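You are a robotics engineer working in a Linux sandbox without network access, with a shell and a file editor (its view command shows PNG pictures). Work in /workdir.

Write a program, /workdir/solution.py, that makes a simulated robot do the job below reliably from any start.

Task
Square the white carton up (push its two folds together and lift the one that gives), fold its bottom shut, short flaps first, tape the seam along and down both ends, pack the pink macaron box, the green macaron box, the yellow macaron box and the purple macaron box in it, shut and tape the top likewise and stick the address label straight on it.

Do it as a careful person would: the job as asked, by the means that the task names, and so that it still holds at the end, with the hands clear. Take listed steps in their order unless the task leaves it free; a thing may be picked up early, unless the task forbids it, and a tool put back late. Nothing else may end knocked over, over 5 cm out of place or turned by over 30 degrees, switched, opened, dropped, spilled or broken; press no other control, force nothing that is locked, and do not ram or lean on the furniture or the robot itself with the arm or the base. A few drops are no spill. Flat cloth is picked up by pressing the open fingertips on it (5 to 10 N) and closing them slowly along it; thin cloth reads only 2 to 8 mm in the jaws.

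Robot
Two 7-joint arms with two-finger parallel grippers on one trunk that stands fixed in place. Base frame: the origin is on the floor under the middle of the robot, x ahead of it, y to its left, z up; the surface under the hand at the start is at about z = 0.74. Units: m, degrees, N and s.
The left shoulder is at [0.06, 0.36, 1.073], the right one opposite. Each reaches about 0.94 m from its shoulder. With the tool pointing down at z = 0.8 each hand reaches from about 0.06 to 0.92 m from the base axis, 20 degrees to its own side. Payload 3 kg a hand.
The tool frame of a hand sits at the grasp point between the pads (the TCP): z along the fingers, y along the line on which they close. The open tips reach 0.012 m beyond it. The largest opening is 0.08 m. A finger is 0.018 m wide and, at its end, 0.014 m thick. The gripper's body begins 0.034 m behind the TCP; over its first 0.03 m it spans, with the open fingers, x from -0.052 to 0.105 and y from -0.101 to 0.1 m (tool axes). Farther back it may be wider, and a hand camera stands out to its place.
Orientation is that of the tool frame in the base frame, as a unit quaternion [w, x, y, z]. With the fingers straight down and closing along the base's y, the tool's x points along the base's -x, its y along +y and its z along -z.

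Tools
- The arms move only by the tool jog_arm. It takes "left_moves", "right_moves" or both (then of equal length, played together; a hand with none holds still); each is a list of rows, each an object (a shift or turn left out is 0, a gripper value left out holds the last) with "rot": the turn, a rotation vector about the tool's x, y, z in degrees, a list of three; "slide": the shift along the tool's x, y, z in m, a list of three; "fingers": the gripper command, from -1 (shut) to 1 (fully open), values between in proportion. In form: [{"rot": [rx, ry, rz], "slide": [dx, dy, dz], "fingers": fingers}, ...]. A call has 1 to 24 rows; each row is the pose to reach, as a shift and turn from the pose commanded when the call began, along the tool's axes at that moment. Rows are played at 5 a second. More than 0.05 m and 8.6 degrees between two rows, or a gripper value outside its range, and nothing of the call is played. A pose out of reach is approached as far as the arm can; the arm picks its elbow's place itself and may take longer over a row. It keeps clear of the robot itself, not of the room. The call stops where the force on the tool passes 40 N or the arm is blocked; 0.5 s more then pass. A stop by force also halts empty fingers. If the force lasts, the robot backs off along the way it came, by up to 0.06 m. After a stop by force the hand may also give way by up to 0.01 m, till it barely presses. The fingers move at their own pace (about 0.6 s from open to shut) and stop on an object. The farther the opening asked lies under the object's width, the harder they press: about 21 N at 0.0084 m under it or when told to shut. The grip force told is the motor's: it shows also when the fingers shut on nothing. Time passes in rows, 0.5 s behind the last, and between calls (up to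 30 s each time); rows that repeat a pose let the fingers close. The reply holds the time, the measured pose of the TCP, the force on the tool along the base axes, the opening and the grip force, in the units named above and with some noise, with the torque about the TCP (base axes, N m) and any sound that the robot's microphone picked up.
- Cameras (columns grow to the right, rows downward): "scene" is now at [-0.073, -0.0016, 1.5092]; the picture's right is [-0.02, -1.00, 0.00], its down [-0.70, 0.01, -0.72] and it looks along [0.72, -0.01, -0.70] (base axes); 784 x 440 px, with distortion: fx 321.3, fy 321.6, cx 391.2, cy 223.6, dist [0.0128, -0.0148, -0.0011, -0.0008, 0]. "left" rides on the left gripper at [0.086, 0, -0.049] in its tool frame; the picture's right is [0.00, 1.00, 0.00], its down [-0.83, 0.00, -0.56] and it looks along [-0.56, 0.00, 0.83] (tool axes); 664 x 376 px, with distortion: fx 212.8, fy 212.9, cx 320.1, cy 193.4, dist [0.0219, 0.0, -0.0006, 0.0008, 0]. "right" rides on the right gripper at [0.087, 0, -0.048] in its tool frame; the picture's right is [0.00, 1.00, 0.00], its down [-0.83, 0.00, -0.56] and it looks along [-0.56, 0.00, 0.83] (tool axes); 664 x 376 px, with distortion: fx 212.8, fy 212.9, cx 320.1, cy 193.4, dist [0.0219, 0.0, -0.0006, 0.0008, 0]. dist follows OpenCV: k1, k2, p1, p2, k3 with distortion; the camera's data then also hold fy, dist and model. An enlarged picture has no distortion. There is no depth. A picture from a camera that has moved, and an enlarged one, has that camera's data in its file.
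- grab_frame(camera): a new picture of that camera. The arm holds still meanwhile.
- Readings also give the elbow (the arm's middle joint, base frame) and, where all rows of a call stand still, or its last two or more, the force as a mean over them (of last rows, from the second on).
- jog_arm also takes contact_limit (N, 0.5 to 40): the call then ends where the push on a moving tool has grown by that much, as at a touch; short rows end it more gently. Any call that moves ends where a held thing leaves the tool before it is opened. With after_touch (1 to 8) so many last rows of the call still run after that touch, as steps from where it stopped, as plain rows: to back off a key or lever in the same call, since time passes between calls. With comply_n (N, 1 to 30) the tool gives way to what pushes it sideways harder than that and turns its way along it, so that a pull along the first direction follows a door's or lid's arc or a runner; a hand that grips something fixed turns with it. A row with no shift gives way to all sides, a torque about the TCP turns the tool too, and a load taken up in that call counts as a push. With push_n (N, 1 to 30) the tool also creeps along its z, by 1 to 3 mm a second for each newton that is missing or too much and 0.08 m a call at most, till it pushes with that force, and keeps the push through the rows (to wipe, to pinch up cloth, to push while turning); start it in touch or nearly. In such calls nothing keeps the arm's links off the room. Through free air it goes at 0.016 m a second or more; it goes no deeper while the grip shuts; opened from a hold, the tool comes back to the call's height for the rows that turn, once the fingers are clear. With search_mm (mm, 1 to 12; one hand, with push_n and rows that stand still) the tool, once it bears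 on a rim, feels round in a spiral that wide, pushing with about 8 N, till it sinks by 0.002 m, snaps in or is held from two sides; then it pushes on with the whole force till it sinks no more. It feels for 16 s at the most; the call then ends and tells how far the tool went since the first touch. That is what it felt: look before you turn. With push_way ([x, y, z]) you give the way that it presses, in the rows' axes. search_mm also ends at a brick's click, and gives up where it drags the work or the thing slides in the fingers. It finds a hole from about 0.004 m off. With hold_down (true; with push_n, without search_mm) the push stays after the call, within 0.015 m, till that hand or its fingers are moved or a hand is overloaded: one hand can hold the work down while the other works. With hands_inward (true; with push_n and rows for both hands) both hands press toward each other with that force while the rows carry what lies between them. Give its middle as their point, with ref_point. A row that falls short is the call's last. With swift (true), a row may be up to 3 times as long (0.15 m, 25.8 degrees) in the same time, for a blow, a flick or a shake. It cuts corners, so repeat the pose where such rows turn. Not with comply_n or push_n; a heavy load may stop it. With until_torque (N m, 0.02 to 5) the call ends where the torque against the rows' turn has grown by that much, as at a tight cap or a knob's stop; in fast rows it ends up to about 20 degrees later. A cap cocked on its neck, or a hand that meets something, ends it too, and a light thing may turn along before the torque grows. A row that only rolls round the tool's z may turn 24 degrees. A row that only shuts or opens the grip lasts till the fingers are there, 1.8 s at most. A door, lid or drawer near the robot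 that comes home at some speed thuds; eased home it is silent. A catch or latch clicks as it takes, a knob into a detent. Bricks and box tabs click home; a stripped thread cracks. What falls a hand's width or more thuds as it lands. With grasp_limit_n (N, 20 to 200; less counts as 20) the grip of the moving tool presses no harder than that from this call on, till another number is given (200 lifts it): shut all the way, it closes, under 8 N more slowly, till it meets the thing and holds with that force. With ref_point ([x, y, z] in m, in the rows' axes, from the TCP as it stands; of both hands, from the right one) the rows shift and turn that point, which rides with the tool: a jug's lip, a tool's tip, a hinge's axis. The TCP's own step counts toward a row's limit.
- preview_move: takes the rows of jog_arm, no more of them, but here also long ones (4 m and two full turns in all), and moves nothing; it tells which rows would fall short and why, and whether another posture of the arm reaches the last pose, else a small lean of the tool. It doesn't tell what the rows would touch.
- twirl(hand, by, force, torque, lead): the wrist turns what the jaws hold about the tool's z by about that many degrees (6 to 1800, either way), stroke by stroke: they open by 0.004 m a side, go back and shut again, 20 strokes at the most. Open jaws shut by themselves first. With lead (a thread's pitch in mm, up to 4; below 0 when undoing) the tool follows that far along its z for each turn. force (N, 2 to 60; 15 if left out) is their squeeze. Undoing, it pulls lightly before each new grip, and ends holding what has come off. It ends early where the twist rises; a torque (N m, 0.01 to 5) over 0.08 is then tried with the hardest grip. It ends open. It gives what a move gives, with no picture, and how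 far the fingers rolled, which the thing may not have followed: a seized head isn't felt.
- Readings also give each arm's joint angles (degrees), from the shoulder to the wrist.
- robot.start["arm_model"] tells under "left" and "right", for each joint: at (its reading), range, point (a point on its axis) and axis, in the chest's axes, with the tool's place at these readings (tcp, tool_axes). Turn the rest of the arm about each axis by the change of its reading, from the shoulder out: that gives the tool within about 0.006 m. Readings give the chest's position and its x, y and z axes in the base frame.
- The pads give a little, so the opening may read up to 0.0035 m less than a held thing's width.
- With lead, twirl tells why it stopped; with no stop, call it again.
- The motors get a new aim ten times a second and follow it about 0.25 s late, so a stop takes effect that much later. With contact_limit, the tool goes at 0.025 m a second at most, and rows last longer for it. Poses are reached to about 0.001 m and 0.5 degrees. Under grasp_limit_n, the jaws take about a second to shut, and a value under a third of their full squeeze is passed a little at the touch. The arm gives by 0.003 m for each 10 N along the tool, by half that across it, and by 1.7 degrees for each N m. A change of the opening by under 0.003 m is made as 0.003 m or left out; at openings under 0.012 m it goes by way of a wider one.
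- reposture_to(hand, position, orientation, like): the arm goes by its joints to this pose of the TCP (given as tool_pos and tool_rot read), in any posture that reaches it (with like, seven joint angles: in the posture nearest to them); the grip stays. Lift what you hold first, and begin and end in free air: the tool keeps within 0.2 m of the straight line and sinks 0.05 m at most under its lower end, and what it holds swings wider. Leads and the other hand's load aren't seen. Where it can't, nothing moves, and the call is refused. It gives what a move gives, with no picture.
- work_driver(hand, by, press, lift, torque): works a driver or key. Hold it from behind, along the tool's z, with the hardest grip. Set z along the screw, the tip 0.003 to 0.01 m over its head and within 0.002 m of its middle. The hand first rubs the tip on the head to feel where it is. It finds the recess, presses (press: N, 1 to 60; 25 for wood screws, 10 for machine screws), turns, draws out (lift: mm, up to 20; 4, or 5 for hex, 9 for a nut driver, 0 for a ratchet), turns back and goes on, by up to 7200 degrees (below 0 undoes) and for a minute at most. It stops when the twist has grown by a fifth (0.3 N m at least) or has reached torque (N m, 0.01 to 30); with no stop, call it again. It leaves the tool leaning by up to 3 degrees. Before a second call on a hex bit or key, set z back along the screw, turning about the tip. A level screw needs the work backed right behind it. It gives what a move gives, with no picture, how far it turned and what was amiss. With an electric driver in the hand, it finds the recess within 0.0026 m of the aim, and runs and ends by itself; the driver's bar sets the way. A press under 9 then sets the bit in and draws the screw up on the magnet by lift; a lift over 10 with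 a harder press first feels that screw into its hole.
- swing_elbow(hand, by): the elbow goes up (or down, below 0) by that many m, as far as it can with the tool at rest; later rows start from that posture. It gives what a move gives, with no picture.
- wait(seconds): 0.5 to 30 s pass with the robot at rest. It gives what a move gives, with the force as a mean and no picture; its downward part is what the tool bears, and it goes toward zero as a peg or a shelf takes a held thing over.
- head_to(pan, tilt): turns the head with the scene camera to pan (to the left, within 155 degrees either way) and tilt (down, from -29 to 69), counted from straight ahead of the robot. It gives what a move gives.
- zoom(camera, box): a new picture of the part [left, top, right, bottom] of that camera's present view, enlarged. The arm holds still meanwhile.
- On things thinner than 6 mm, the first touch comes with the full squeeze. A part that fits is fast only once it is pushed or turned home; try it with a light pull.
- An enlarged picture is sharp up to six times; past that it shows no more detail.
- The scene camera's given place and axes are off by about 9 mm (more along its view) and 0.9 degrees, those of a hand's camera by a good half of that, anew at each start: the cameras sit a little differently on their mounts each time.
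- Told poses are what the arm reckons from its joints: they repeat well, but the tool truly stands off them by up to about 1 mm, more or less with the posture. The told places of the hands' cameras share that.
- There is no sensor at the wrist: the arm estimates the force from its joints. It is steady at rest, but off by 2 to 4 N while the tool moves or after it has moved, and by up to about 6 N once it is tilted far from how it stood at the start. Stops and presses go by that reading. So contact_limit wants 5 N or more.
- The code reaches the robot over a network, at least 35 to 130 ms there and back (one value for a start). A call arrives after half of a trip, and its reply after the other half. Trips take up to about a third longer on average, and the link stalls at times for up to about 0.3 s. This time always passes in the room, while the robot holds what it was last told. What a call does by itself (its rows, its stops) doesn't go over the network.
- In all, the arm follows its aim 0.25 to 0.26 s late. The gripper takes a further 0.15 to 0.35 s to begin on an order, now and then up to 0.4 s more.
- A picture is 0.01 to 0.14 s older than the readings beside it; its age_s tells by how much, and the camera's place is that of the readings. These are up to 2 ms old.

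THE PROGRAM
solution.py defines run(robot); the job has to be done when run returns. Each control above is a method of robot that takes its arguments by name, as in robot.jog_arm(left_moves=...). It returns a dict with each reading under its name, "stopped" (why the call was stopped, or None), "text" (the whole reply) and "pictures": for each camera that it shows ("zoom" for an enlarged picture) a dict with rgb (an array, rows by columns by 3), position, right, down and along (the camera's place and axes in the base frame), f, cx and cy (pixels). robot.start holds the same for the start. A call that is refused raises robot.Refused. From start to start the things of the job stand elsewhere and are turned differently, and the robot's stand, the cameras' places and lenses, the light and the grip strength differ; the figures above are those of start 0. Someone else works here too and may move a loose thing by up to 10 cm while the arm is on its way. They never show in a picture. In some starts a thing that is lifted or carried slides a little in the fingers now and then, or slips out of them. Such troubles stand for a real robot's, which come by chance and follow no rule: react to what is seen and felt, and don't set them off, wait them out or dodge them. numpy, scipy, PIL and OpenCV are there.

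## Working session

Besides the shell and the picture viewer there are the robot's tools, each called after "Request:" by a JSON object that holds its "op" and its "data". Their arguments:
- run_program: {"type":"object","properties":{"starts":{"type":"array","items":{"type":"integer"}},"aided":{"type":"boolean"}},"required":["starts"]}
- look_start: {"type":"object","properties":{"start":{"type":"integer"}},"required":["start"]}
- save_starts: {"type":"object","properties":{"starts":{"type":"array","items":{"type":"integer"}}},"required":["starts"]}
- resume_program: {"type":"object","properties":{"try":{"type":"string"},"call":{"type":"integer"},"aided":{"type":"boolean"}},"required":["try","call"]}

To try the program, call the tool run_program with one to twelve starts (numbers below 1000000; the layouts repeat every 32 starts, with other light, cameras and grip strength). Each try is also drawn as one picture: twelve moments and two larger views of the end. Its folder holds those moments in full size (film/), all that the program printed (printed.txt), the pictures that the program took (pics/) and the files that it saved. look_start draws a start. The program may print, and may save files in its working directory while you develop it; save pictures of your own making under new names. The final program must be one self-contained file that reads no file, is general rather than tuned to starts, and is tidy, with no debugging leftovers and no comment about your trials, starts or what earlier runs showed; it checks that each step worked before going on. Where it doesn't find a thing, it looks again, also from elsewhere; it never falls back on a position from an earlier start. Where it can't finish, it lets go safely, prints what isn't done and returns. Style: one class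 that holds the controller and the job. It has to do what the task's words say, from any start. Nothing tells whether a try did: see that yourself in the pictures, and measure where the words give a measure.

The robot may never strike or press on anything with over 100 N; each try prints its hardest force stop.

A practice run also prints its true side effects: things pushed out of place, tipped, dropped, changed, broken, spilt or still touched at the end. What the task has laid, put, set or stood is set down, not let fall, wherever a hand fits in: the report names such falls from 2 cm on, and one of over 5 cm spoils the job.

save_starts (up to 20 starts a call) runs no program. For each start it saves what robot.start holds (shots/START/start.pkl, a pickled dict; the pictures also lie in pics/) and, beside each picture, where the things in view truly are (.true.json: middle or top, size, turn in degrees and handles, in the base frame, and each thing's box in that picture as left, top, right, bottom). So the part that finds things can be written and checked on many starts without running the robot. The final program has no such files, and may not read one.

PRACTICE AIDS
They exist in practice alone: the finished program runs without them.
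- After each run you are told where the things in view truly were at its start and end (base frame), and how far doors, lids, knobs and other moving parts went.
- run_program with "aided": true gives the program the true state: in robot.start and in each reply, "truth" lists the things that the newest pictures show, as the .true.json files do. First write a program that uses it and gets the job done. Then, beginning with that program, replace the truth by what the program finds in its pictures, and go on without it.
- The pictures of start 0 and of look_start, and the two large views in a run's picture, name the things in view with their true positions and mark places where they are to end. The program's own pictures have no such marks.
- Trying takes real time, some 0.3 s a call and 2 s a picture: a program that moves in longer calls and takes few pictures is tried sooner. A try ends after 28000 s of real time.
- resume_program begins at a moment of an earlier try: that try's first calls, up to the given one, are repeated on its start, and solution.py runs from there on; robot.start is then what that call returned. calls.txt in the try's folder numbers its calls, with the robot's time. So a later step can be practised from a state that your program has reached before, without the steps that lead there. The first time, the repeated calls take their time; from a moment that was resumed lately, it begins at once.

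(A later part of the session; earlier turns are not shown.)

Request:
{"op": "run_program", "data": {"starts": [0,39,34,45,11,14,8,12], "aided": true}}

```text
start 0: the program ran to its end; ended at 243 s after 131 calls; force stops 0; side effects: none; picture: runs/039_start0/film.png
truly, at the start (base frame, m): white carton middle [0.615, 0.119, 0.742], turned -71.0 degrees; pink macaron box middle [0.623, 0.31, 0.762], turned -176.0 degrees; white carton inside top [0.568, 0.103, 0.823], turned -71.0 degrees; green macaron box middle [0.604, 0.462, 0.762], turned -57.0 degrees; yellow macaron box middle [0.685, -0.491, 0.762], turned -63.0 degrees; purple macaron box middle [0.852, -0.442, 0.762], turned 114.0 degrees; address label middle [0.795, 0.37, 0.815], turned -111.0 degrees; white carton back bottom flap middle [0.575, -0.063, 0.751], turned to 0.0 degrees (shut 90.0, open 0.0); red tape gun middle [0.677, -0.237, 0.769], turned -3.0 degrees; white carton back wall middle [0.667, -0.032, 0.751], turned to 178.0 degrees (shut 90.0, open 0.0); white carton front bottom flap middle [0.524, 0.088, 0.742], turned to 0.0 degrees (shut 90.0, open 0.0); white carton left bottom flap middle [0.517, 0.123, 0.748], turned to 0.0 degrees (shut 90.0, open 0.0); white carton back top flap middle [0.758, -0.002, 0.751], turned to 0.0 degrees (shut 90.0, open 0.0); rose topped shell middle [0.62, 0.755, 0.76], turned -90.0 degrees; shell saucer middle [0.62, 0.755, 0.742], turned -90.0 degrees; white carton left wall middle [0.604, 0.152, 0.748], turned to 2.0 degrees (shut 90.0, open 0.0)
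truly, at the end (base frame, m): white carton middle [0.608, 0.079, 0.876], turned 168.0 degrees; pink macaron box middle [0.623, 0.31, 0.762], turned -176.0 degrees; white carton inside top [0.591, -0.001, 0.926], turned 168.0 degrees; green macaron box middle [0.604, 0.462, 0.762], turned -57.0 degrees; yellow macaron box middle [0.685, -0.491, 0.762], turned -63.0 degrees; purple macaron box middle [0.852, -0.442, 0.762], turned 114.0 degrees; address label middle [0.795, 0.37, 0.815], turned -111.0 degrees; white carton back bottom flap middle [0.575, -0.048, 0.957], turned to 53.1 degrees (shut 90.0, open 0.0); white carton front bottom flap middle [0.602, 0.047, 0.957], turned to 53.2 degrees (shut 90.0, open 0.0); white carton back wall middle [0.568, -0.08, 0.876], turned to 92.4 degrees (shut 90.0, open 0.0); white carton right bottom flap middle [0.513, 0.014, 0.929], turned to 88.9 degrees (shut 90.0, open 0.0); white carton left bottom flap middle [0.663, -0.014, 0.929], turned to 88.9 degrees (shut 90.0, open 0.0); white carton right wall middle [0.474, 0.023, 0.876], turned to 87.6 degrees (shut 90.0, open 0.0); white carton left wall middle [0.703, -0.024, 0.876], turned to 87.6 degrees (shut 90.0, open 0.0); white carton back top flap middle [0.569, -0.079, 0.78], turned to 1.4 degrees (shut 90.0, open 0.0); white carton right top flap middle [0.474, 0.024, 0.784], turned to 0.0 degrees (shut 90.0, open 0.0)
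truly, parts that move: white carton back bottom flap turns from 90 (shut) to 0 (open) degrees: 0 at the start, -79.5 to 90.3 on the way, 53.1 at the end; white carton back wall turns from 90 (shut) to 0 (open) degrees: 178 at the start, 53.9 to 178 on the way, 92.4 at the end; white carton front bottom flap turns from 90 (shut) to 0 (open) degrees: 0 at the start, -79.1 to 90.3 on the way, 53.2 at the end; white carton left bottom flap turns from 90 (shut) to 0 (open) degrees: 0 at the start, 0 to 120.7 on the way, 88.9 at the end; white carton back top flap turns from 90 (shut) to 0 (open) degrees: 0 at the start, 0 to 2.2 on the way, 1.4 at the end; white carton left wall turns from 90 (shut) to 0 (open) degrees: 2 at the start, 2 to 126.1 on the way, 87.6 at the end; white carton left top flap turns from 90 (shut) to 0 (open) degrees: 0 at the start, 0 to 0.4 on the way, 0.4 at the end; white carton front top flap turns from 90 (shut) to 0 (open) degrees: 0 at the start, -0.2 to 1.5 on the way, 0.9 at the end
Stopped because stopped in row 7 (right hand): the held thing left the tool; the commanded pose is now the measured one. Not done: tape the bottom; turn the carton upright; pack the boxes; fold the top shut; tape the top; stick the label on

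start 39: the program ran to its end; ended at 700 s after 387 calls; force stops 0; side effects: none; picture: runs/039_start39/film.png
truly, at the start (base frame, m): white carton middle [0.601, 0.049, 0.742], turned -70.0 degrees; pink macaron box middle [0.585, 0.241, 0.762], turned 14.0 degrees; white carton inside top [0.554, 0.032, 0.823], turned -70.0 degrees; green macaron box middle [0.658, 0.39, 0.762], turned -125.0 degrees; yellow macaron box middle [0.55, -0.47, 0.762], turned -67.0 degrees; purple macaron box middle [0.719, -0.553, 0.762], turned 176.0 degrees; address label middle [0.789, 0.334, 0.815], turned -111.0 degrees; red tape gun middle [0.646, -0.286, 0.769], turned -5.0 degrees; white carton back wall middle [0.656, -0.101, 0.751], turned to 178.0 degrees (shut 90.0, open 0.0); white carton back bottom flap middle [0.565, -0.134, 0.751], turned to 0.0 degrees (shut 90.0, open 0.0); white carton back top flap middle [0.746, -0.068, 0.751], turned to 0.0 degrees (shut 90.0, open 0.0); label feeder middle [0.814, 0.324, 0.777], turned -111.0 degrees; white carton left top flap middle [0.676, 0.114, 0.748], turned to 0.0 degrees (shut 90.0, open 0.0); white carton left wall middle [0.589, 0.082, 0.748], turned to 2.0 degrees (shut 90.0, open 0.0); white carton front bottom flap middle [0.511, 0.016, 0.742], turned to 0.0 degrees (shut 90.0, open 0.0); white carton front top flap middle [0.692, 0.082, 0.742], turned to 0.0 degrees (shut 90.0, open 0.0)
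truly, at the end (base frame, m): white carton middle [0.567, 0.092, 0.797], turned -12.0 degrees; pink macaron box middle [0.638, -0.008, 0.77], turned -102.0 degrees; white carton inside top [0.55, 0.012, 0.748], turned -12.0 degrees; green macaron box middle [0.467, 0.029, 0.77], turned -102.0 degrees; address label middle [0.789, 0.334, 0.815], turned -111.0 degrees; white carton front top flap middle [0.558, 0.052, 0.853], turned to 90.3 degrees (shut 90.0, open 0.0); white carton back top flap middle [0.547, -0.03, 0.853], turned to 89.9 degrees (shut 90.0, open 0.0); white carton left top flap middle [0.479, 0.029, 0.849], turned to 90.0 degrees (shut 90.0, open 0.0); red tape gun middle [0.66, -0.315, 0.769], turned 5.0 degrees; white carton back wall middle [0.539, -0.069, 0.797], turned to 92.4 degrees (shut 90.0, open 0.0); white carton right top flap middle [0.627, -0.006, 0.849], turned to 90.0 degrees (shut 90.0, open 0.0); white carton left wall middle [0.439, 0.036, 0.797], turned to 87.6 degrees (shut 90.0, open 0.0); white carton right wall middle [0.667, -0.013, 0.797], turned to 87.6 degrees (shut 90.0, open 0.0)
truly, parts that move: white carton back wall turns from 90 (shut) to 0 (open) degrees: 178 at the start, 54.3 to 178 on the way, 92.4 at the end; white carton back bottom flap turns from 90 (shut) to 0 (open) degrees: 0 at the start, -78.4 to 90.4 on the way, 90 at the end; white carton back top flap turns from 90 (shut) to 0 (open) degrees: 0 at the start, -87.9 to 90.4 on the way, 89.9 at the end; white carton left top flap turns from 90 (shut) to 0 (open) degrees: 0 at the start, -99.4 to 122.6 on the way, 90 at the end; white carton left wall turns from 90 (shut) to 0 (open) degrees: 2 at the start, 2 to 125.7 on the way, 87.6 at the end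; white carton front bottom flap turns from 90 (shut) to 0 (open) degrees: 0 at the start, -78.6 to 90.3 on the way, 90 at the end; white carton front top flap turns from 90 (shut) to 0 (open) degrees: 0 at the start, -86.5 to 90.3 on the way, 90.3 at the end; white carton left bottom flap turns from 90 (shut) to 0 (open) degrees: 0 at the start, 0 to 119.7 on the way, 89.7 at the end
Stopped because stopped in row 6 (right hand): the held thing left the tool; the commanded pose is now the measured one. Not done: tape the top; stick the label on

start 34: the program ran to its end; ended at 531 s after 292 calls; force stops 0; side effects: none; picture: runs/039_start34/film.png
truly, at the start (base frame, m): white carton middle [0.588, 0.138, 0.742], turned -77.0 degrees; pink macaron box middle [0.527, 0.317, 0.762], turned -11.0 degrees; white carton inside top [0.539, 0.127, 0.823], turned -77.0 degrees; green macaron box middle [0.498, 0.463, 0.762], turned -13.0 degrees; yellow macaron box middle [0.526, -0.461, 0.762], turned -39.0 degrees; purple macaron box middle [0.66, -0.462, 0.762], turned 112.0 degrees; address label middle [0.712, 0.384, 0.815], turned -105.0 degrees; label feeder middle [0.737, 0.378, 0.777], turned -105.0 degrees; white carton left wall middle [0.58, 0.172, 0.748], turned to 2.0 degrees (shut 90.0, open 0.0); white carton left top flap middle [0.67, 0.193, 0.748], turned to 0.0 degrees (shut 90.0, open 0.0); white carton left bottom flap middle [0.49, 0.151, 0.748], turned to 0.0 degrees (shut 90.0, open 0.0); white carton back bottom flap middle [0.531, -0.04, 0.751], turned to 0.0 degrees (shut 90.0, open 0.0); red tape gun middle [0.665, -0.256, 0.769], turned 0.0 degrees; white carton front top flap middle [0.681, 0.16, 0.742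], turned to 0.0 degrees (shut 90.0, open 0.0); white carton front bottom flap middle [0.494, 0.116, 0.742], turned to 0.0 degrees (shut 90.0, open 0.0); white carton back wall middle [0.624, -0.018, 0.751], turned to 178.0 degrees (shut 90.0, open 0.0)
truly, at the end (base frame, m): white carton middle [0.503, 0.112, 0.797], turned -14.0 degrees; pink macaron box middle [0.572, 0.009, 0.77], turned -104.0 degrees; white carton inside top [0.483, 0.033, 0.748], turned -14.0 degrees; green macaron box middle [0.4, 0.053, 0.77], turned -104.0 degrees; yellow macaron box middle [0.527, 0.022, 0.77], turned -104.0 degrees; purple macaron box middle [0.527, -0.33, 0.789], turned 103.0 degrees; address label middle [0.712, 0.384, 0.815], turned -105.0 degrees; red tape gun middle [0.666, -0.257, 0.769], turned -2.0 degrees; white carton front top flap middle [0.51, 0.142, 0.88], turned to -47.7 degrees (shut 90.0, open 0.0); white carton left top flap middle [0.339, 0.068, 0.871], turned to -56.9 degrees (shut 90.0, open 0.0); white carton right top flap middle [0.632, -0.003, 0.872], turned to -55.5 degrees (shut 90.0, open 0.0); label feeder middle [0.737, 0.378, 0.777], turned -105.0 degrees; white carton back top flap middle [0.462, -0.077, 0.88], turned to -48.0 degrees (shut 90.0, open 0.0); white carton left wall middle [0.373, 0.061, 0.797], turned to 87.6 degrees (shut 90.0, open 0.0); white carton right wall middle [0.599, 0.004, 0.797], turned to 87.6 degrees (shut 90.0, open 0.0); white carton front bottom flap middle [0.493, 0.073, 0.742], turned to 90.1 degrees (shut 90.0, open 0.0)
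truly, parts that move: white carton left wall turns from 90 (shut) to 0 (open) degrees: 2 at the start, 2 to 126.2 on the way, 87.6 at the end; white carton left top flap turns from 90 (shut) to 0 (open) degrees: 0 at the start, -99.4 to 0 on the way, -56.9 at the end; white carton left bottom flap turns from 90 (shut) to 0 (open) degrees: 0 at the start, 0 to 120.7 on the way, 89.8 at the end; white carton back bottom flap turns from 90 (shut) to 0 (open) degrees: 0 at the start, -78 to 90.3 on the way, 90 at the end; white carton front top flap turns from 90 (shut) to 0 (open) degrees: 0 at the start, -86.9 to 1.9 on the way, -47.7 at the end; white carton front bottom flap turns from 90 (shut) to 0 (open) degrees: 0 at the start, -78.5 to 90.3 on the way, 90.1 at the end; white carton back wall turns from 90 (shut) to 0 (open) degrees: 178 at the start, 53.8 to 178 on the way, 92.4 at the end; white carton right bottom flap turns from 90 (shut) to 0 (open) degrees: -0 at the start, -0 to 121.6 on the way, 89.9 at the end
The hands could not go clear: a held thing slipped out of the fingers
Stopped because stopped in row 6 (right hand): the held thing left the tool; the commanded pose is now the measured one. Not done: pack the boxes; fold the top shut; tape the top; stick the label on

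start 45: the program ran to its end; ended at 835 s after 455 calls; force stops 0; side effects: none; picture: runs/039_start45/film.png
truly, at the start (base frame, m): white carton middle [0.695, 0.13, 0.742], turned -90.0 degrees; pink macaron box middle [0.796, 0.456, 0.762], turned -3.0 degrees; white carton inside top [0.645, 0.13, 0.823], turned -90.0 degrees; green macaron box middle [0.658, 0.355, 0.762], turned -176.0 degrees; yellow macaron box middle [0.835, -0.44, 0.762], turned -38.0 degrees; purple macaron box middle [0.728, -0.408, 0.762], turned 88.0 degrees; address label middle [0.805, 0.35, 0.815], turned -90.0 degrees; red tape gun middle [0.714, -0.251, 0.769], turned 2.0 degrees; white carton right bottom flap middle [0.603, -0.065, 0.745], turned to -0.0 degrees (shut 90.0, open 0.0); white carton right wall middle [0.695, -0.065, 0.745], turned to 2.0 degrees (shut 90.0, open 0.0); white carton back bottom flap middle [0.599, -0.03, 0.751], turned to 0.0 degrees (shut 90.0, open 0.0); white carton back wall middle [0.695, -0.03, 0.751], turned to 178.0 degrees (shut 90.0, open 0.0); white carton back top flap middle [0.791, -0.03, 0.751], turned to 0.0 degrees (shut 90.0, open 0.0); rose topped shell middle [0.62, 0.755, 0.76], turned -90.0 degrees; shell saucer middle [0.62, 0.755, 0.742], turned -90.0 degrees; white carton front bottom flap middle [0.599, 0.13, 0.742], turned to 0.0 degrees (shut 90.0, open 0.0)
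truly, at the end (base frame, m): white carton middle [0.6, 0.085, 0.797], turned -12.0 degrees; pink macaron box middle [0.676, -0.012, 0.77], turned -99.0 degrees; green macaron box middle [0.5, 0.019, 0.77], turned 81.0 degrees; address label middle [0.593, 0.038, 0.855], turned -100.0 degrees; white carton front top flap middle [0.592, 0.046, 0.853], turned to 90.2 degrees (shut 90.0, open 0.0); white carton back top flap middle [0.582, -0.036, 0.853], turned to 89.9 degrees (shut 90.0, open 0.0); white carton left top flap middle [0.513, 0.021, 0.849], turned to 89.9 degrees (shut 90.0, open 0.0); white carton back wall middle [0.574, -0.076, 0.797], turned to 92.4 degrees (shut 90.0, open 0.0); white carton right top flap middle [0.661, -0.012, 0.849], turned to 89.9 degrees (shut 90.0, open 0.0); red tape gun middle [0.716, -0.253, 0.769], turned 1.0 degrees; white carton left wall middle [0.473, 0.028, 0.797], turned to 87.6 degrees (shut 90.0, open 0.0)
truly, parts that move: white carton right bottom flap turns from 90 (shut) to 0 (open) degrees: -0 at the start, -0 to 127.2 on the way, 89.7 at the end; white carton right wall turns from 90 (shut) to 0 (open) degrees: 2 at the start, 2 to 126.2 on the way, 87.6 at the end; white carton back bottom flap turns from 90 (shut) to 0 (open) degrees: 0 at the start, -78.6 to 90.3 on the way, 90 at the end; white carton back wall turns from 90 (shut) to 0 (open) degrees: 178 at the start, 53.8 to 178 on the way, 92.4 at the end; white carton back top flap turns from 90 (shut) to 0 (open) degrees: 0 at the start, -87 to 90.3 on the way, 89.9 at the end; white carton front bottom flap turns from 90 (shut) to 0 (open) degrees: 0 at the start, -77.7 to 90.3 on the way, 90 at the end; white carton left bottom flap turns from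 90 (shut) to 0 (open) degrees: 0 at the start, 0 to 116.6 on the way, 89.7 at the end; white carton left wall turns from 90 (shut) to 0 (open) degrees: 2 at the start, 2 to 126.2 on the way, 87.6 at the end
The carton is packed, taped and labelled.

start 11: the program ran to its end; ended at 765 s after 424 calls; force stops 0; side effects: none; picture: runs/039_start11/film.png
truly, at the start (base frame, m): white carton middle [0.645, 0.03, 0.742], turned -90.0 degrees; pink macaron box middle [0.575, 0.212, 0.762], turned 1.0 degrees; white carton inside top [0.595, 0.03, 0.823], turned -90.0 degrees; green macaron box middle [0.63, 0.317, 0.762], turned 36.0 degrees; yellow macaron box middle [0.592, -0.57, 0.762], turned -168.0 degrees; purple macaron box middle [0.776, -0.511, 0.762], turned -175.0 degrees; address label middle [0.755, 0.25, 0.815], turned -90.0 degrees; white carton right bottom flap middle [0.553, -0.165, 0.745], turned to -0.0 degrees (shut 90.0, open 0.0); white carton back bottom flap middle [0.549, -0.13, 0.751], turned to 0.0 degrees (shut 90.0, open 0.0); white carton back wall middle [0.645, -0.13, 0.751], turned to 178.0 degrees (shut 90.0, open 0.0); red tape gun middle [0.664, -0.351, 0.769], turned 2.0 degrees; label feeder middle [0.781, 0.25, 0.777], turned -90.0 degrees; white carton back top flap middle [0.741, -0.13, 0.751], turned to 0.0 degrees (shut 90.0, open 0.0); white carton left wall middle [0.645, 0.065, 0.748], turned to 2.0 degrees (shut 90.0, open 0.0); white carton left bottom flap middle [0.553, 0.065, 0.748], turned to 0.0 degrees (shut 90.0, open 0.0); white carton front bottom flap middle [0.549, 0.03, 0.742], turned to 0.0 degrees (shut 90.0, open 0.0)
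truly, at the end (base frame, m): white carton middle [0.568, 0.092, 0.797], turned -12.0 degrees; pink macaron box middle [0.638, -0.01, 0.77], turned 77.0 degrees; white carton inside top [0.55, 0.012, 0.748], turned -12.0 degrees; green macaron box middle [0.464, 0.028, 0.77], turned 80.0 degrees; address label middle [0.559, 0.045, 0.855], turned -103.0 degrees; white carton front top flap middle [0.559, 0.052, 0.853], turned to 90.2 degrees (shut 90.0, open 0.0); white carton back top flap middle [0.548, -0.03, 0.853], turned to 89.9 degrees (shut 90.0, open 0.0); white carton left top flap middle [0.479, 0.029, 0.849], turned to 89.9 degrees (shut 90.0, open 0.0); white carton back wall middle [0.539, -0.07, 0.797], turned to 92.4 degrees (shut 90.0, open 0.0); red tape gun middle [0.664, -0.35, 0.769], turned 1.0 degrees; white carton right top flap middle [0.627, -0.007, 0.849], turned to 89.9 degrees (shut 90.0, open 0.0); white carton left wall middle [0.439, 0.036, 0.797], turned to 87.6 degrees (shut 90.0, open 0.0); label feeder middle [0.781, 0.25, 0.777], turned -90.0 degrees; white carton right wall middle [0.667, -0.014, 0.797], turned to 87.6 degrees (shut 90.0, open 0.0)
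truly, parts that move: white carton right bottom flap turns from 90 (shut) to 0 (open) degrees: -0 at the start, -0 to 122.7 on the way, 89.8 at the end; white carton back bottom flap turns from 90 (shut) to 0 (open) degrees: 0 at the start, -78.7 to 90.4 on the way, 90 at the end; white carton back wall turns from 90 (shut) to 0 (open) degrees: 178 at the start, 54.5 to 178 on the way, 92.4 at the end; white carton back top flap turns from 90 (shut) to 0 (open) degrees: 0 at the start, -87.1 to 90.3 on the way, 89.9 at the end; white carton left wall turns from 90 (shut) to 0 (open) degrees: 2 at the start, 2 to 125.5 on the way, 87.6 at the end; white carton left bottom flap turns from 90 (shut) to 0 (open) degrees: 0 at the start, 0 to 119.2 on the way, 89.7 at the end; white carton front bottom flap turns from 90 (shut) to 0 (open) degrees: 0 at the start, -79.2 to 90.3 on the way, 90 at the end; white carton right wall turns from 90 (shut) to 0 (open) degrees: 2 at the start, 2 to 125.5 on the way, 87.6 at the end
The carton is packed, taped and labelled.

start 14: the program ran to its end; ended at 756 s after 410 calls; force stops 0; side effects: pc label is still touched; picture: runs/039_start14/film.png
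truly, at the start (base frame, m): white carton middle [0.646, 0.055, 0.742], turned -91.0 degrees; pink macaron box middle [0.454, 0.331, 0.762], turned -114.0 degrees; white carton inside top [0.596, 0.055, 0.823], turned -91.0 degrees; green macaron box middle [0.577, 0.42, 0.762], turned -112.0 degrees; yellow macaron box middle [0.484, -0.486, 0.762], turned -44.0 degrees; purple macaron box middle [0.746, -0.431, 0.762], turned 8.0 degrees; address label middle [0.705, 0.3, 0.815], turned -90.0 degrees; white carton back bottom flap middle [0.547, -0.104, 0.751], turned to 0.0 degrees (shut 90.0, open 0.0); white carton back wall middle [0.644, -0.105, 0.751], turned to 178.0 degrees (shut 90.0, open 0.0); red tape gun middle [0.614, -0.301, 0.769], turned 2.0 degrees; white carton back top flap middle [0.74, -0.106, 0.751], turned to 0.0 degrees (shut 90.0, open 0.0); white carton front bottom flap middle [0.549, 0.056, 0.742], turned to 0.0 degrees (shut 90.0, open 0.0); white carton left bottom flap middle [0.554, 0.091, 0.748], turned to 0.0 degrees (shut 90.0, open 0.0); white carton left wall middle [0.646, 0.09, 0.748], turned to 2.0 degrees (shut 90.0, open 0.0); label feeder middle [0.731, 0.3, 0.777], turned -90.0 degrees; white carton front top flap middle [0.742, 0.054, 0.742], turned to 0.0 degrees (shut 90.0, open 0.0)
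truly, at the end (base frame, m): white carton middle [0.518, 0.118, 0.797], turned -12.0 degrees; pink macaron box middle [0.591, 0.02, 0.77], turned -102.0 degrees; white carton inside top [0.501, 0.038, 0.748], turned -12.0 degrees; green macaron box middle [0.417, 0.055, 0.77], turned -98.0 degrees; purple macaron box middle [0.473, 0.046, 0.769], turned 79.0 degrees; address label middle [0.541, 0.231, 1.101], turned 90.0 degrees; white carton front top flap middle [0.51, 0.078, 0.853], turned to 90.3 degrees (shut 90.0, open 0.0); red tape gun middle [0.618, -0.3, 0.769], turned 1.0 degrees; white carton left top flap middle [0.43, 0.054, 0.849], turned to 90.0 degrees (shut 90.0, open 0.0); white carton right top flap middle [0.579, 0.02, 0.849], turned to 90.0 degrees (shut 90.0, open 0.0); white carton back top flap middle [0.499, -0.004, 0.853], turned to 90.0 degrees (shut 90.0, open 0.0); label feeder middle [0.731, 0.3, 0.777], turned -90.0 degrees; white carton back wall middle [0.491, -0.043, 0.797], turned to 92.3 degrees (shut 90.0, open 0.0); white carton left wall middle [0.39, 0.061, 0.797], turned to 87.7 degrees (shut 90.0, open 0.0); white carton right wall middle [0.619, 0.013, 0.797], turned to 87.7 degrees (shut 90.0, open 0.0); white carton front bottom flap middle [0.51, 0.078, 0.742], turned to 90.0 degrees (shut 90.0, open 0.0)
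truly, parts that move: white carton back bottom flap turns from 90 (shut) to 0 (open) degrees: 0 at the start, -78.2 to 90.4 on the way, 90 at the end; white carton back wall turns from 90 (shut) to 0 (open) degrees: 178 at the start, 53.7 to 178 on the way, 92.3 at the end; white carton back top flap turns from 90 (shut) to 0 (open) degrees: 0 at the start, -87.3 to 90.3 on the way, 90 at the end; white carton front bottom flap turns from 90 (shut) to 0 (open) degrees: 0 at the start, -79.3 to 90.3 on the way, 90 at the end; white carton left bottom flap turns from 90 (shut) to 0 (open) degrees: 0 at the start, 0 to 123.5 on the way, 89.7 at the end; white carton left wall turns from 90 (shut) to 0 (open) degrees: 2 at the start, 2 to 126.3 on the way, 87.7 at the end; white carton front top flap turns from 90 (shut) to 0 (open) degrees: 0 at the start, -87.7 to 90.3 on the way, 90.3 at the end; white carton right bottom flap turns from 90 (shut) to 0 (open) degrees: -0 at the start, -0 to 118.9 on the way, 89.7 at the end
Stopped because the label is not in the fingers. Not done: stick the label on

start 8: the program ran to its end; ended at 779 s after 426 calls; force stops 0; side effects: none; picture: runs/039_start8/film.png
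truly, at the start (base frame, m): white carton middle [0.709, 0.001, 0.742], turned -86.0 degrees; pink macaron box middle [0.535, 0.394, 0.762], turned 100.0 degrees; white carton inside top [0.659, -0.003, 0.823], turned -86.0 degrees; green macaron box middle [0.739, 0.284, 0.762], turned 70.0 degrees; yellow macaron box middle [0.61, -0.595, 0.762], turned -164.0 degrees; purple macaron box middle [0.681, -0.473, 0.762], turned 0.0 degrees; address label middle [0.843, 0.246, 0.815], turned -94.0 degrees; white carton back bottom flap middle [0.625, -0.166, 0.751], turned to 0.0 degrees (shut 90.0, open 0.0); white carton right bottom flap middle [0.631, -0.2, 0.745], turned to -0.0 degrees (shut 90.0, open 0.0); red tape gun middle [0.64, -0.333, 0.769], turned -15.0 degrees; white carton back wall middle [0.721, -0.158, 0.751], turned to 178.0 degrees (shut 90.0, open 0.0); white carton left bottom flap middle [0.614, 0.029, 0.748], turned to 0.0 degrees (shut 90.0, open 0.0); label feeder middle [0.869, 0.244, 0.777], turned -94.0 degrees; white carton left wall middle [0.706, 0.036, 0.748], turned to 2.0 degrees (shut 90.0, open 0.0); white carton front bottom flap middle [0.612, -0.006, 0.742], turned to 0.0 degrees (shut 90.0, open 0.0); white carton left top flap middle [0.798, 0.043, 0.748], turned to 0.0 degrees (shut 90.0, open 0.0)
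truly, at the end (base frame, m): white carton middle [0.563, 0.094, 0.797], turned -12.0 degrees; pink macaron box middle [0.637, -0.003, 0.77], turned 79.0 degrees; white carton inside top [0.547, 0.014, 0.748], turned -12.0 degrees; green macaron box middle [0.463, 0.03, 0.77], turned 81.0 degrees; address label middle [0.557, 0.048, 0.855], turned -102.0 degrees; white carton front top flap middle [0.555, 0.054, 0.853], turned to 90.2 degrees (shut 90.0, open 0.0); white carton back top flap middle [0.545, -0.028, 0.853], turned to 90.0 degrees (shut 90.0, open 0.0); white carton left top flap middle [0.476, 0.03, 0.849], turned to 89.9 degrees (shut 90.0, open 0.0); red tape gun middle [0.644, -0.331, 0.769], turned -15.0 degrees; white carton back wall middle [0.537, -0.068, 0.797], turned to 92.4 degrees (shut 90.0, open 0.0); white carton right top flap middle [0.625, -0.004, 0.849], turned to 89.9 degrees (shut 90.0, open 0.0); white carton left wall middle [0.436, 0.036, 0.797], turned to 87.6 degrees (shut 90.0, open 0.0); white carton right wall middle [0.665, -0.01, 0.797], turned to 87.6 degrees (shut 90.0, open 0.0); white carton front bottom flap middle [0.555, 0.054, 0.742], turned to 90.0 degrees (shut 90.0, open 0.0)
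truly, parts that move: white carton back bottom flap turns from 90 (shut) to 0 (open) degrees: 0 at the start, -77.6 to 90.3 on the way, 90 at the end; white carton right bottom flap turns from 90 (shut) to 0 (open) degrees: -0 at the start, -0 to 124.7 on the way, 89.7 at the end; white carton back wall turns from 90 (shut) to 0 (open) degrees: 178 at the start, 53.7 to 178 on the way, 92.4 at the end; white carton left bottom flap turns from 90 (shut) to 0 (open) degrees: 0 at the start, 0 to 117.6 on the way, 89.7 at the end; white carton left wall turns from 90 (shut) to 0 (open) degrees: 2 at the start, 2 to 126.3 on the way, 87.6 at the end; white carton front bottom flap turns from 90 (shut) to 0 (open) degrees: 0 at the start, -77.7 to 90.3 on the way, 90 at the end; white carton left top flap turns from 90 (shut) to 0 (open) degrees: 0 at the start, -100.2 to 119.9 on the way, 89.9 at the end; white carton right wall turns from 90 (shut) to 0 (open) degrees: 2 at the start, 2 to 126.3 on the way, 87.6 at the end
The carton is packed, taped and labelled.

start 12: the program ran to its end; ended at 801 s after 425 calls; force stops 0; side effects: none; picture: runs/039_start12/film.png
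truly, at the start (base frame, m): white carton middle [0.64, 0.111, 0.742], turned -92.0 degrees; pink macaron box middle [0.496, 0.338, 0.762], turned 34.0 degrees; white carton inside top [0.59, 0.113, 0.823], turned -92.0 degrees; green macaron box middle [0.671, 0.499, 0.762], turned 156.0 degrees; yellow macaron box middle [0.539, -0.418, 0.762], turned -178.0 degrees; purple macaron box middle [0.859, -0.394, 0.762], turned -66.0 degrees; address label middle [0.703, 0.334, 0.815], turned -100.0 degrees; white carton left bottom flap middle [0.549, 0.15, 0.748], turned to 0.0 degrees (shut 90.0, open 0.0); white carton front bottom flap middle [0.543, 0.115, 0.742], turned to 0.0 degrees (shut 90.0, open 0.0); red tape gun middle [0.608, -0.247, 0.769], turned -2.0 degrees; white carton left wall middle [0.641, 0.146, 0.748], turned to 2.0 degrees (shut 90.0, open 0.0); label feeder middle [0.729, 0.329, 0.777], turned -100.0 degrees; white carton back bottom flap middle [0.538, -0.045, 0.751], turned to 0.0 degrees (shut 90.0, open 0.0); white carton back wall middle [0.634, -0.049, 0.751], turned to 178.0 degrees (shut 90.0, open 0.0); white carton left top flap middle [0.733, 0.143, 0.748], turned to 0.0 degrees (shut 90.0, open 0.0); white carton front top flap middle [0.736, 0.107, 0.742], turned to 0.0 degrees (shut 90.0, open 0.0)
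truly, at the end (base frame, m): white carton middle [0.522, 0.118, 0.797], turned -12.0 degrees; pink macaron box middle [0.594, 0.019, 0.77], turned 78.0 degrees; white carton inside top [0.505, 0.038, 0.748], turned -12.0 degrees; green macaron box middle [0.424, 0.052, 0.77], turned 78.0 degrees; purple macaron box middle [0.471, 0.047, 0.769], turned -102.0 degrees; address label middle [0.515, 0.069, 0.855], turned -105.0 degrees; white carton front top flap middle [0.514, 0.078, 0.853], turned to 90.3 degrees (shut 90.0, open 0.0); white carton left top flap middle [0.434, 0.055, 0.849], turned to 90.0 degrees (shut 90.0, open 0.0); red tape gun middle [0.61, -0.243, 0.769], turned -1.0 degrees; white carton right top flap middle [0.583, 0.02, 0.849], turned to 90.0 degrees (shut 90.0, open 0.0); white carton back top flap middle [0.503, -0.003, 0.853], turned to 89.8 degrees (shut 90.0, open 0.0); label feeder middle [0.729, 0.329, 0.777], turned -100.0 degrees; white carton back wall middle [0.494, -0.043, 0.797], turned to 92.4 degrees (shut 90.0, open 0.0); white carton left wall middle [0.394, 0.062, 0.797], turned to 87.6 degrees (shut 90.0, open 0.0); white carton right wall middle [0.623, 0.013, 0.797], turned to 87.6 degrees (shut 90.0, open 0.0); white carton front bottom flap middle [0.514, 0.078, 0.742], turned to 90.0 degrees (shut 90.0, open 0.0)
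truly, parts that move: white carton left bottom flap turns from 90 (shut) to 0 (open) degrees: 0 at the start, 0 to 120.4 on the way, 89.7 at the end; white carton front bottom flap turns from 90 (shut) to 0 (open) degrees: 0 at the start, -78.5 to 90.3 on the way, 90 at the end; white carton left wall turns from 90 (shut) to 0 (open) degrees: 2 at the start, 2 to 125.9 on the way, 87.6 at the end; white carton back bottom flap turns from 90 (shut) to 0 (open) degrees: 0 at the start, -78.2 to 90.3 on the way, 90 at the end; white carton back wall turns from 90 (shut) to 0 (open) degrees: 178 at the start, 54.1 to 178 on the way, 92.4 at the end; white carton left top flap turns from 90 (shut) to 0 (open) degrees: 0 at the start, -97.1 to 122.7 on the way, 90 at the end; white carton front top flap turns from 90 (shut) to 0 (open) degrees: 0 at the start, -86.2 to 90.3 on the way, 90.3 at the end; white carton right bottom flap turns from 90 (shut) to 0 (open) degrees: -0 at the start, -0 to 122 on the way, 89.7 at the end
The carton is packed, taped and labelled.
```

```bash
cd /workdir; ls; ls dev; wc -l dev/head.py dev/geo.py dev/ctl.py dev/see.py dev/find.py dev/job.py dev/dbg.py; ls runs | tail -20
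```

```text
__pycache__
dev
pics
runs
shots
solution.py
start0
core.py
ctl.py
dbg.py
dry.py
dry2.py
dry3.py
dryall.sh
e1.py
e10.py
e11.py
e12.py
e13.py
e14.py
e15.py
e16.py
e17.py
e18.py
e2.py
e3.py
e4.py
e5.py
e6.py
e7.py
e8.py
e9.py
el.py
elmax.py
find.py
find_036.bak
geo.py
gl.sh
head.py
ik.py
job.py
job_027.bak
job_028.bak
job_029.bak
job_033.bak
job_036.bak
lay.py
ld.py
mk.py
mk.sh
mont.py
off.py
pr.sh
see.py
see0.py
t1.py
t10.py
t11.py
t12.py
t13.py
t14.py
t15.py
t16.py
t17.py
t18.py
t19.py
t2.py
t20.py
t21.py
t22.py
t23.py
t24.py
t25.py
t26.py
t27.py
t28.py
t29.py
t3.py
t30.py
t31.py
t32.py
t4.py
t5.py
t6.py
t7.py
t8.py
t9.py
tl.sh
vw.py
x1.py
x2.py
x3.py
x4.py
x5.py
x6.py
  112 dev/head.py
  123 dev/geo.py
  129 dev/ctl.py
  118 dev/see.py
  212 dev/find.py
  760 dev/job.py
  137 dev/dbg.py
 1591 total
036_start11
036_start14
036_start34
036_start39
036_start42
036_start45
036_start8
037_start0
037_start39
037_start42
038_start0
038_start39
039_start0
039_start11
039_start12
039_start14
039_start34
039_start39
039_start45
039_start8
```

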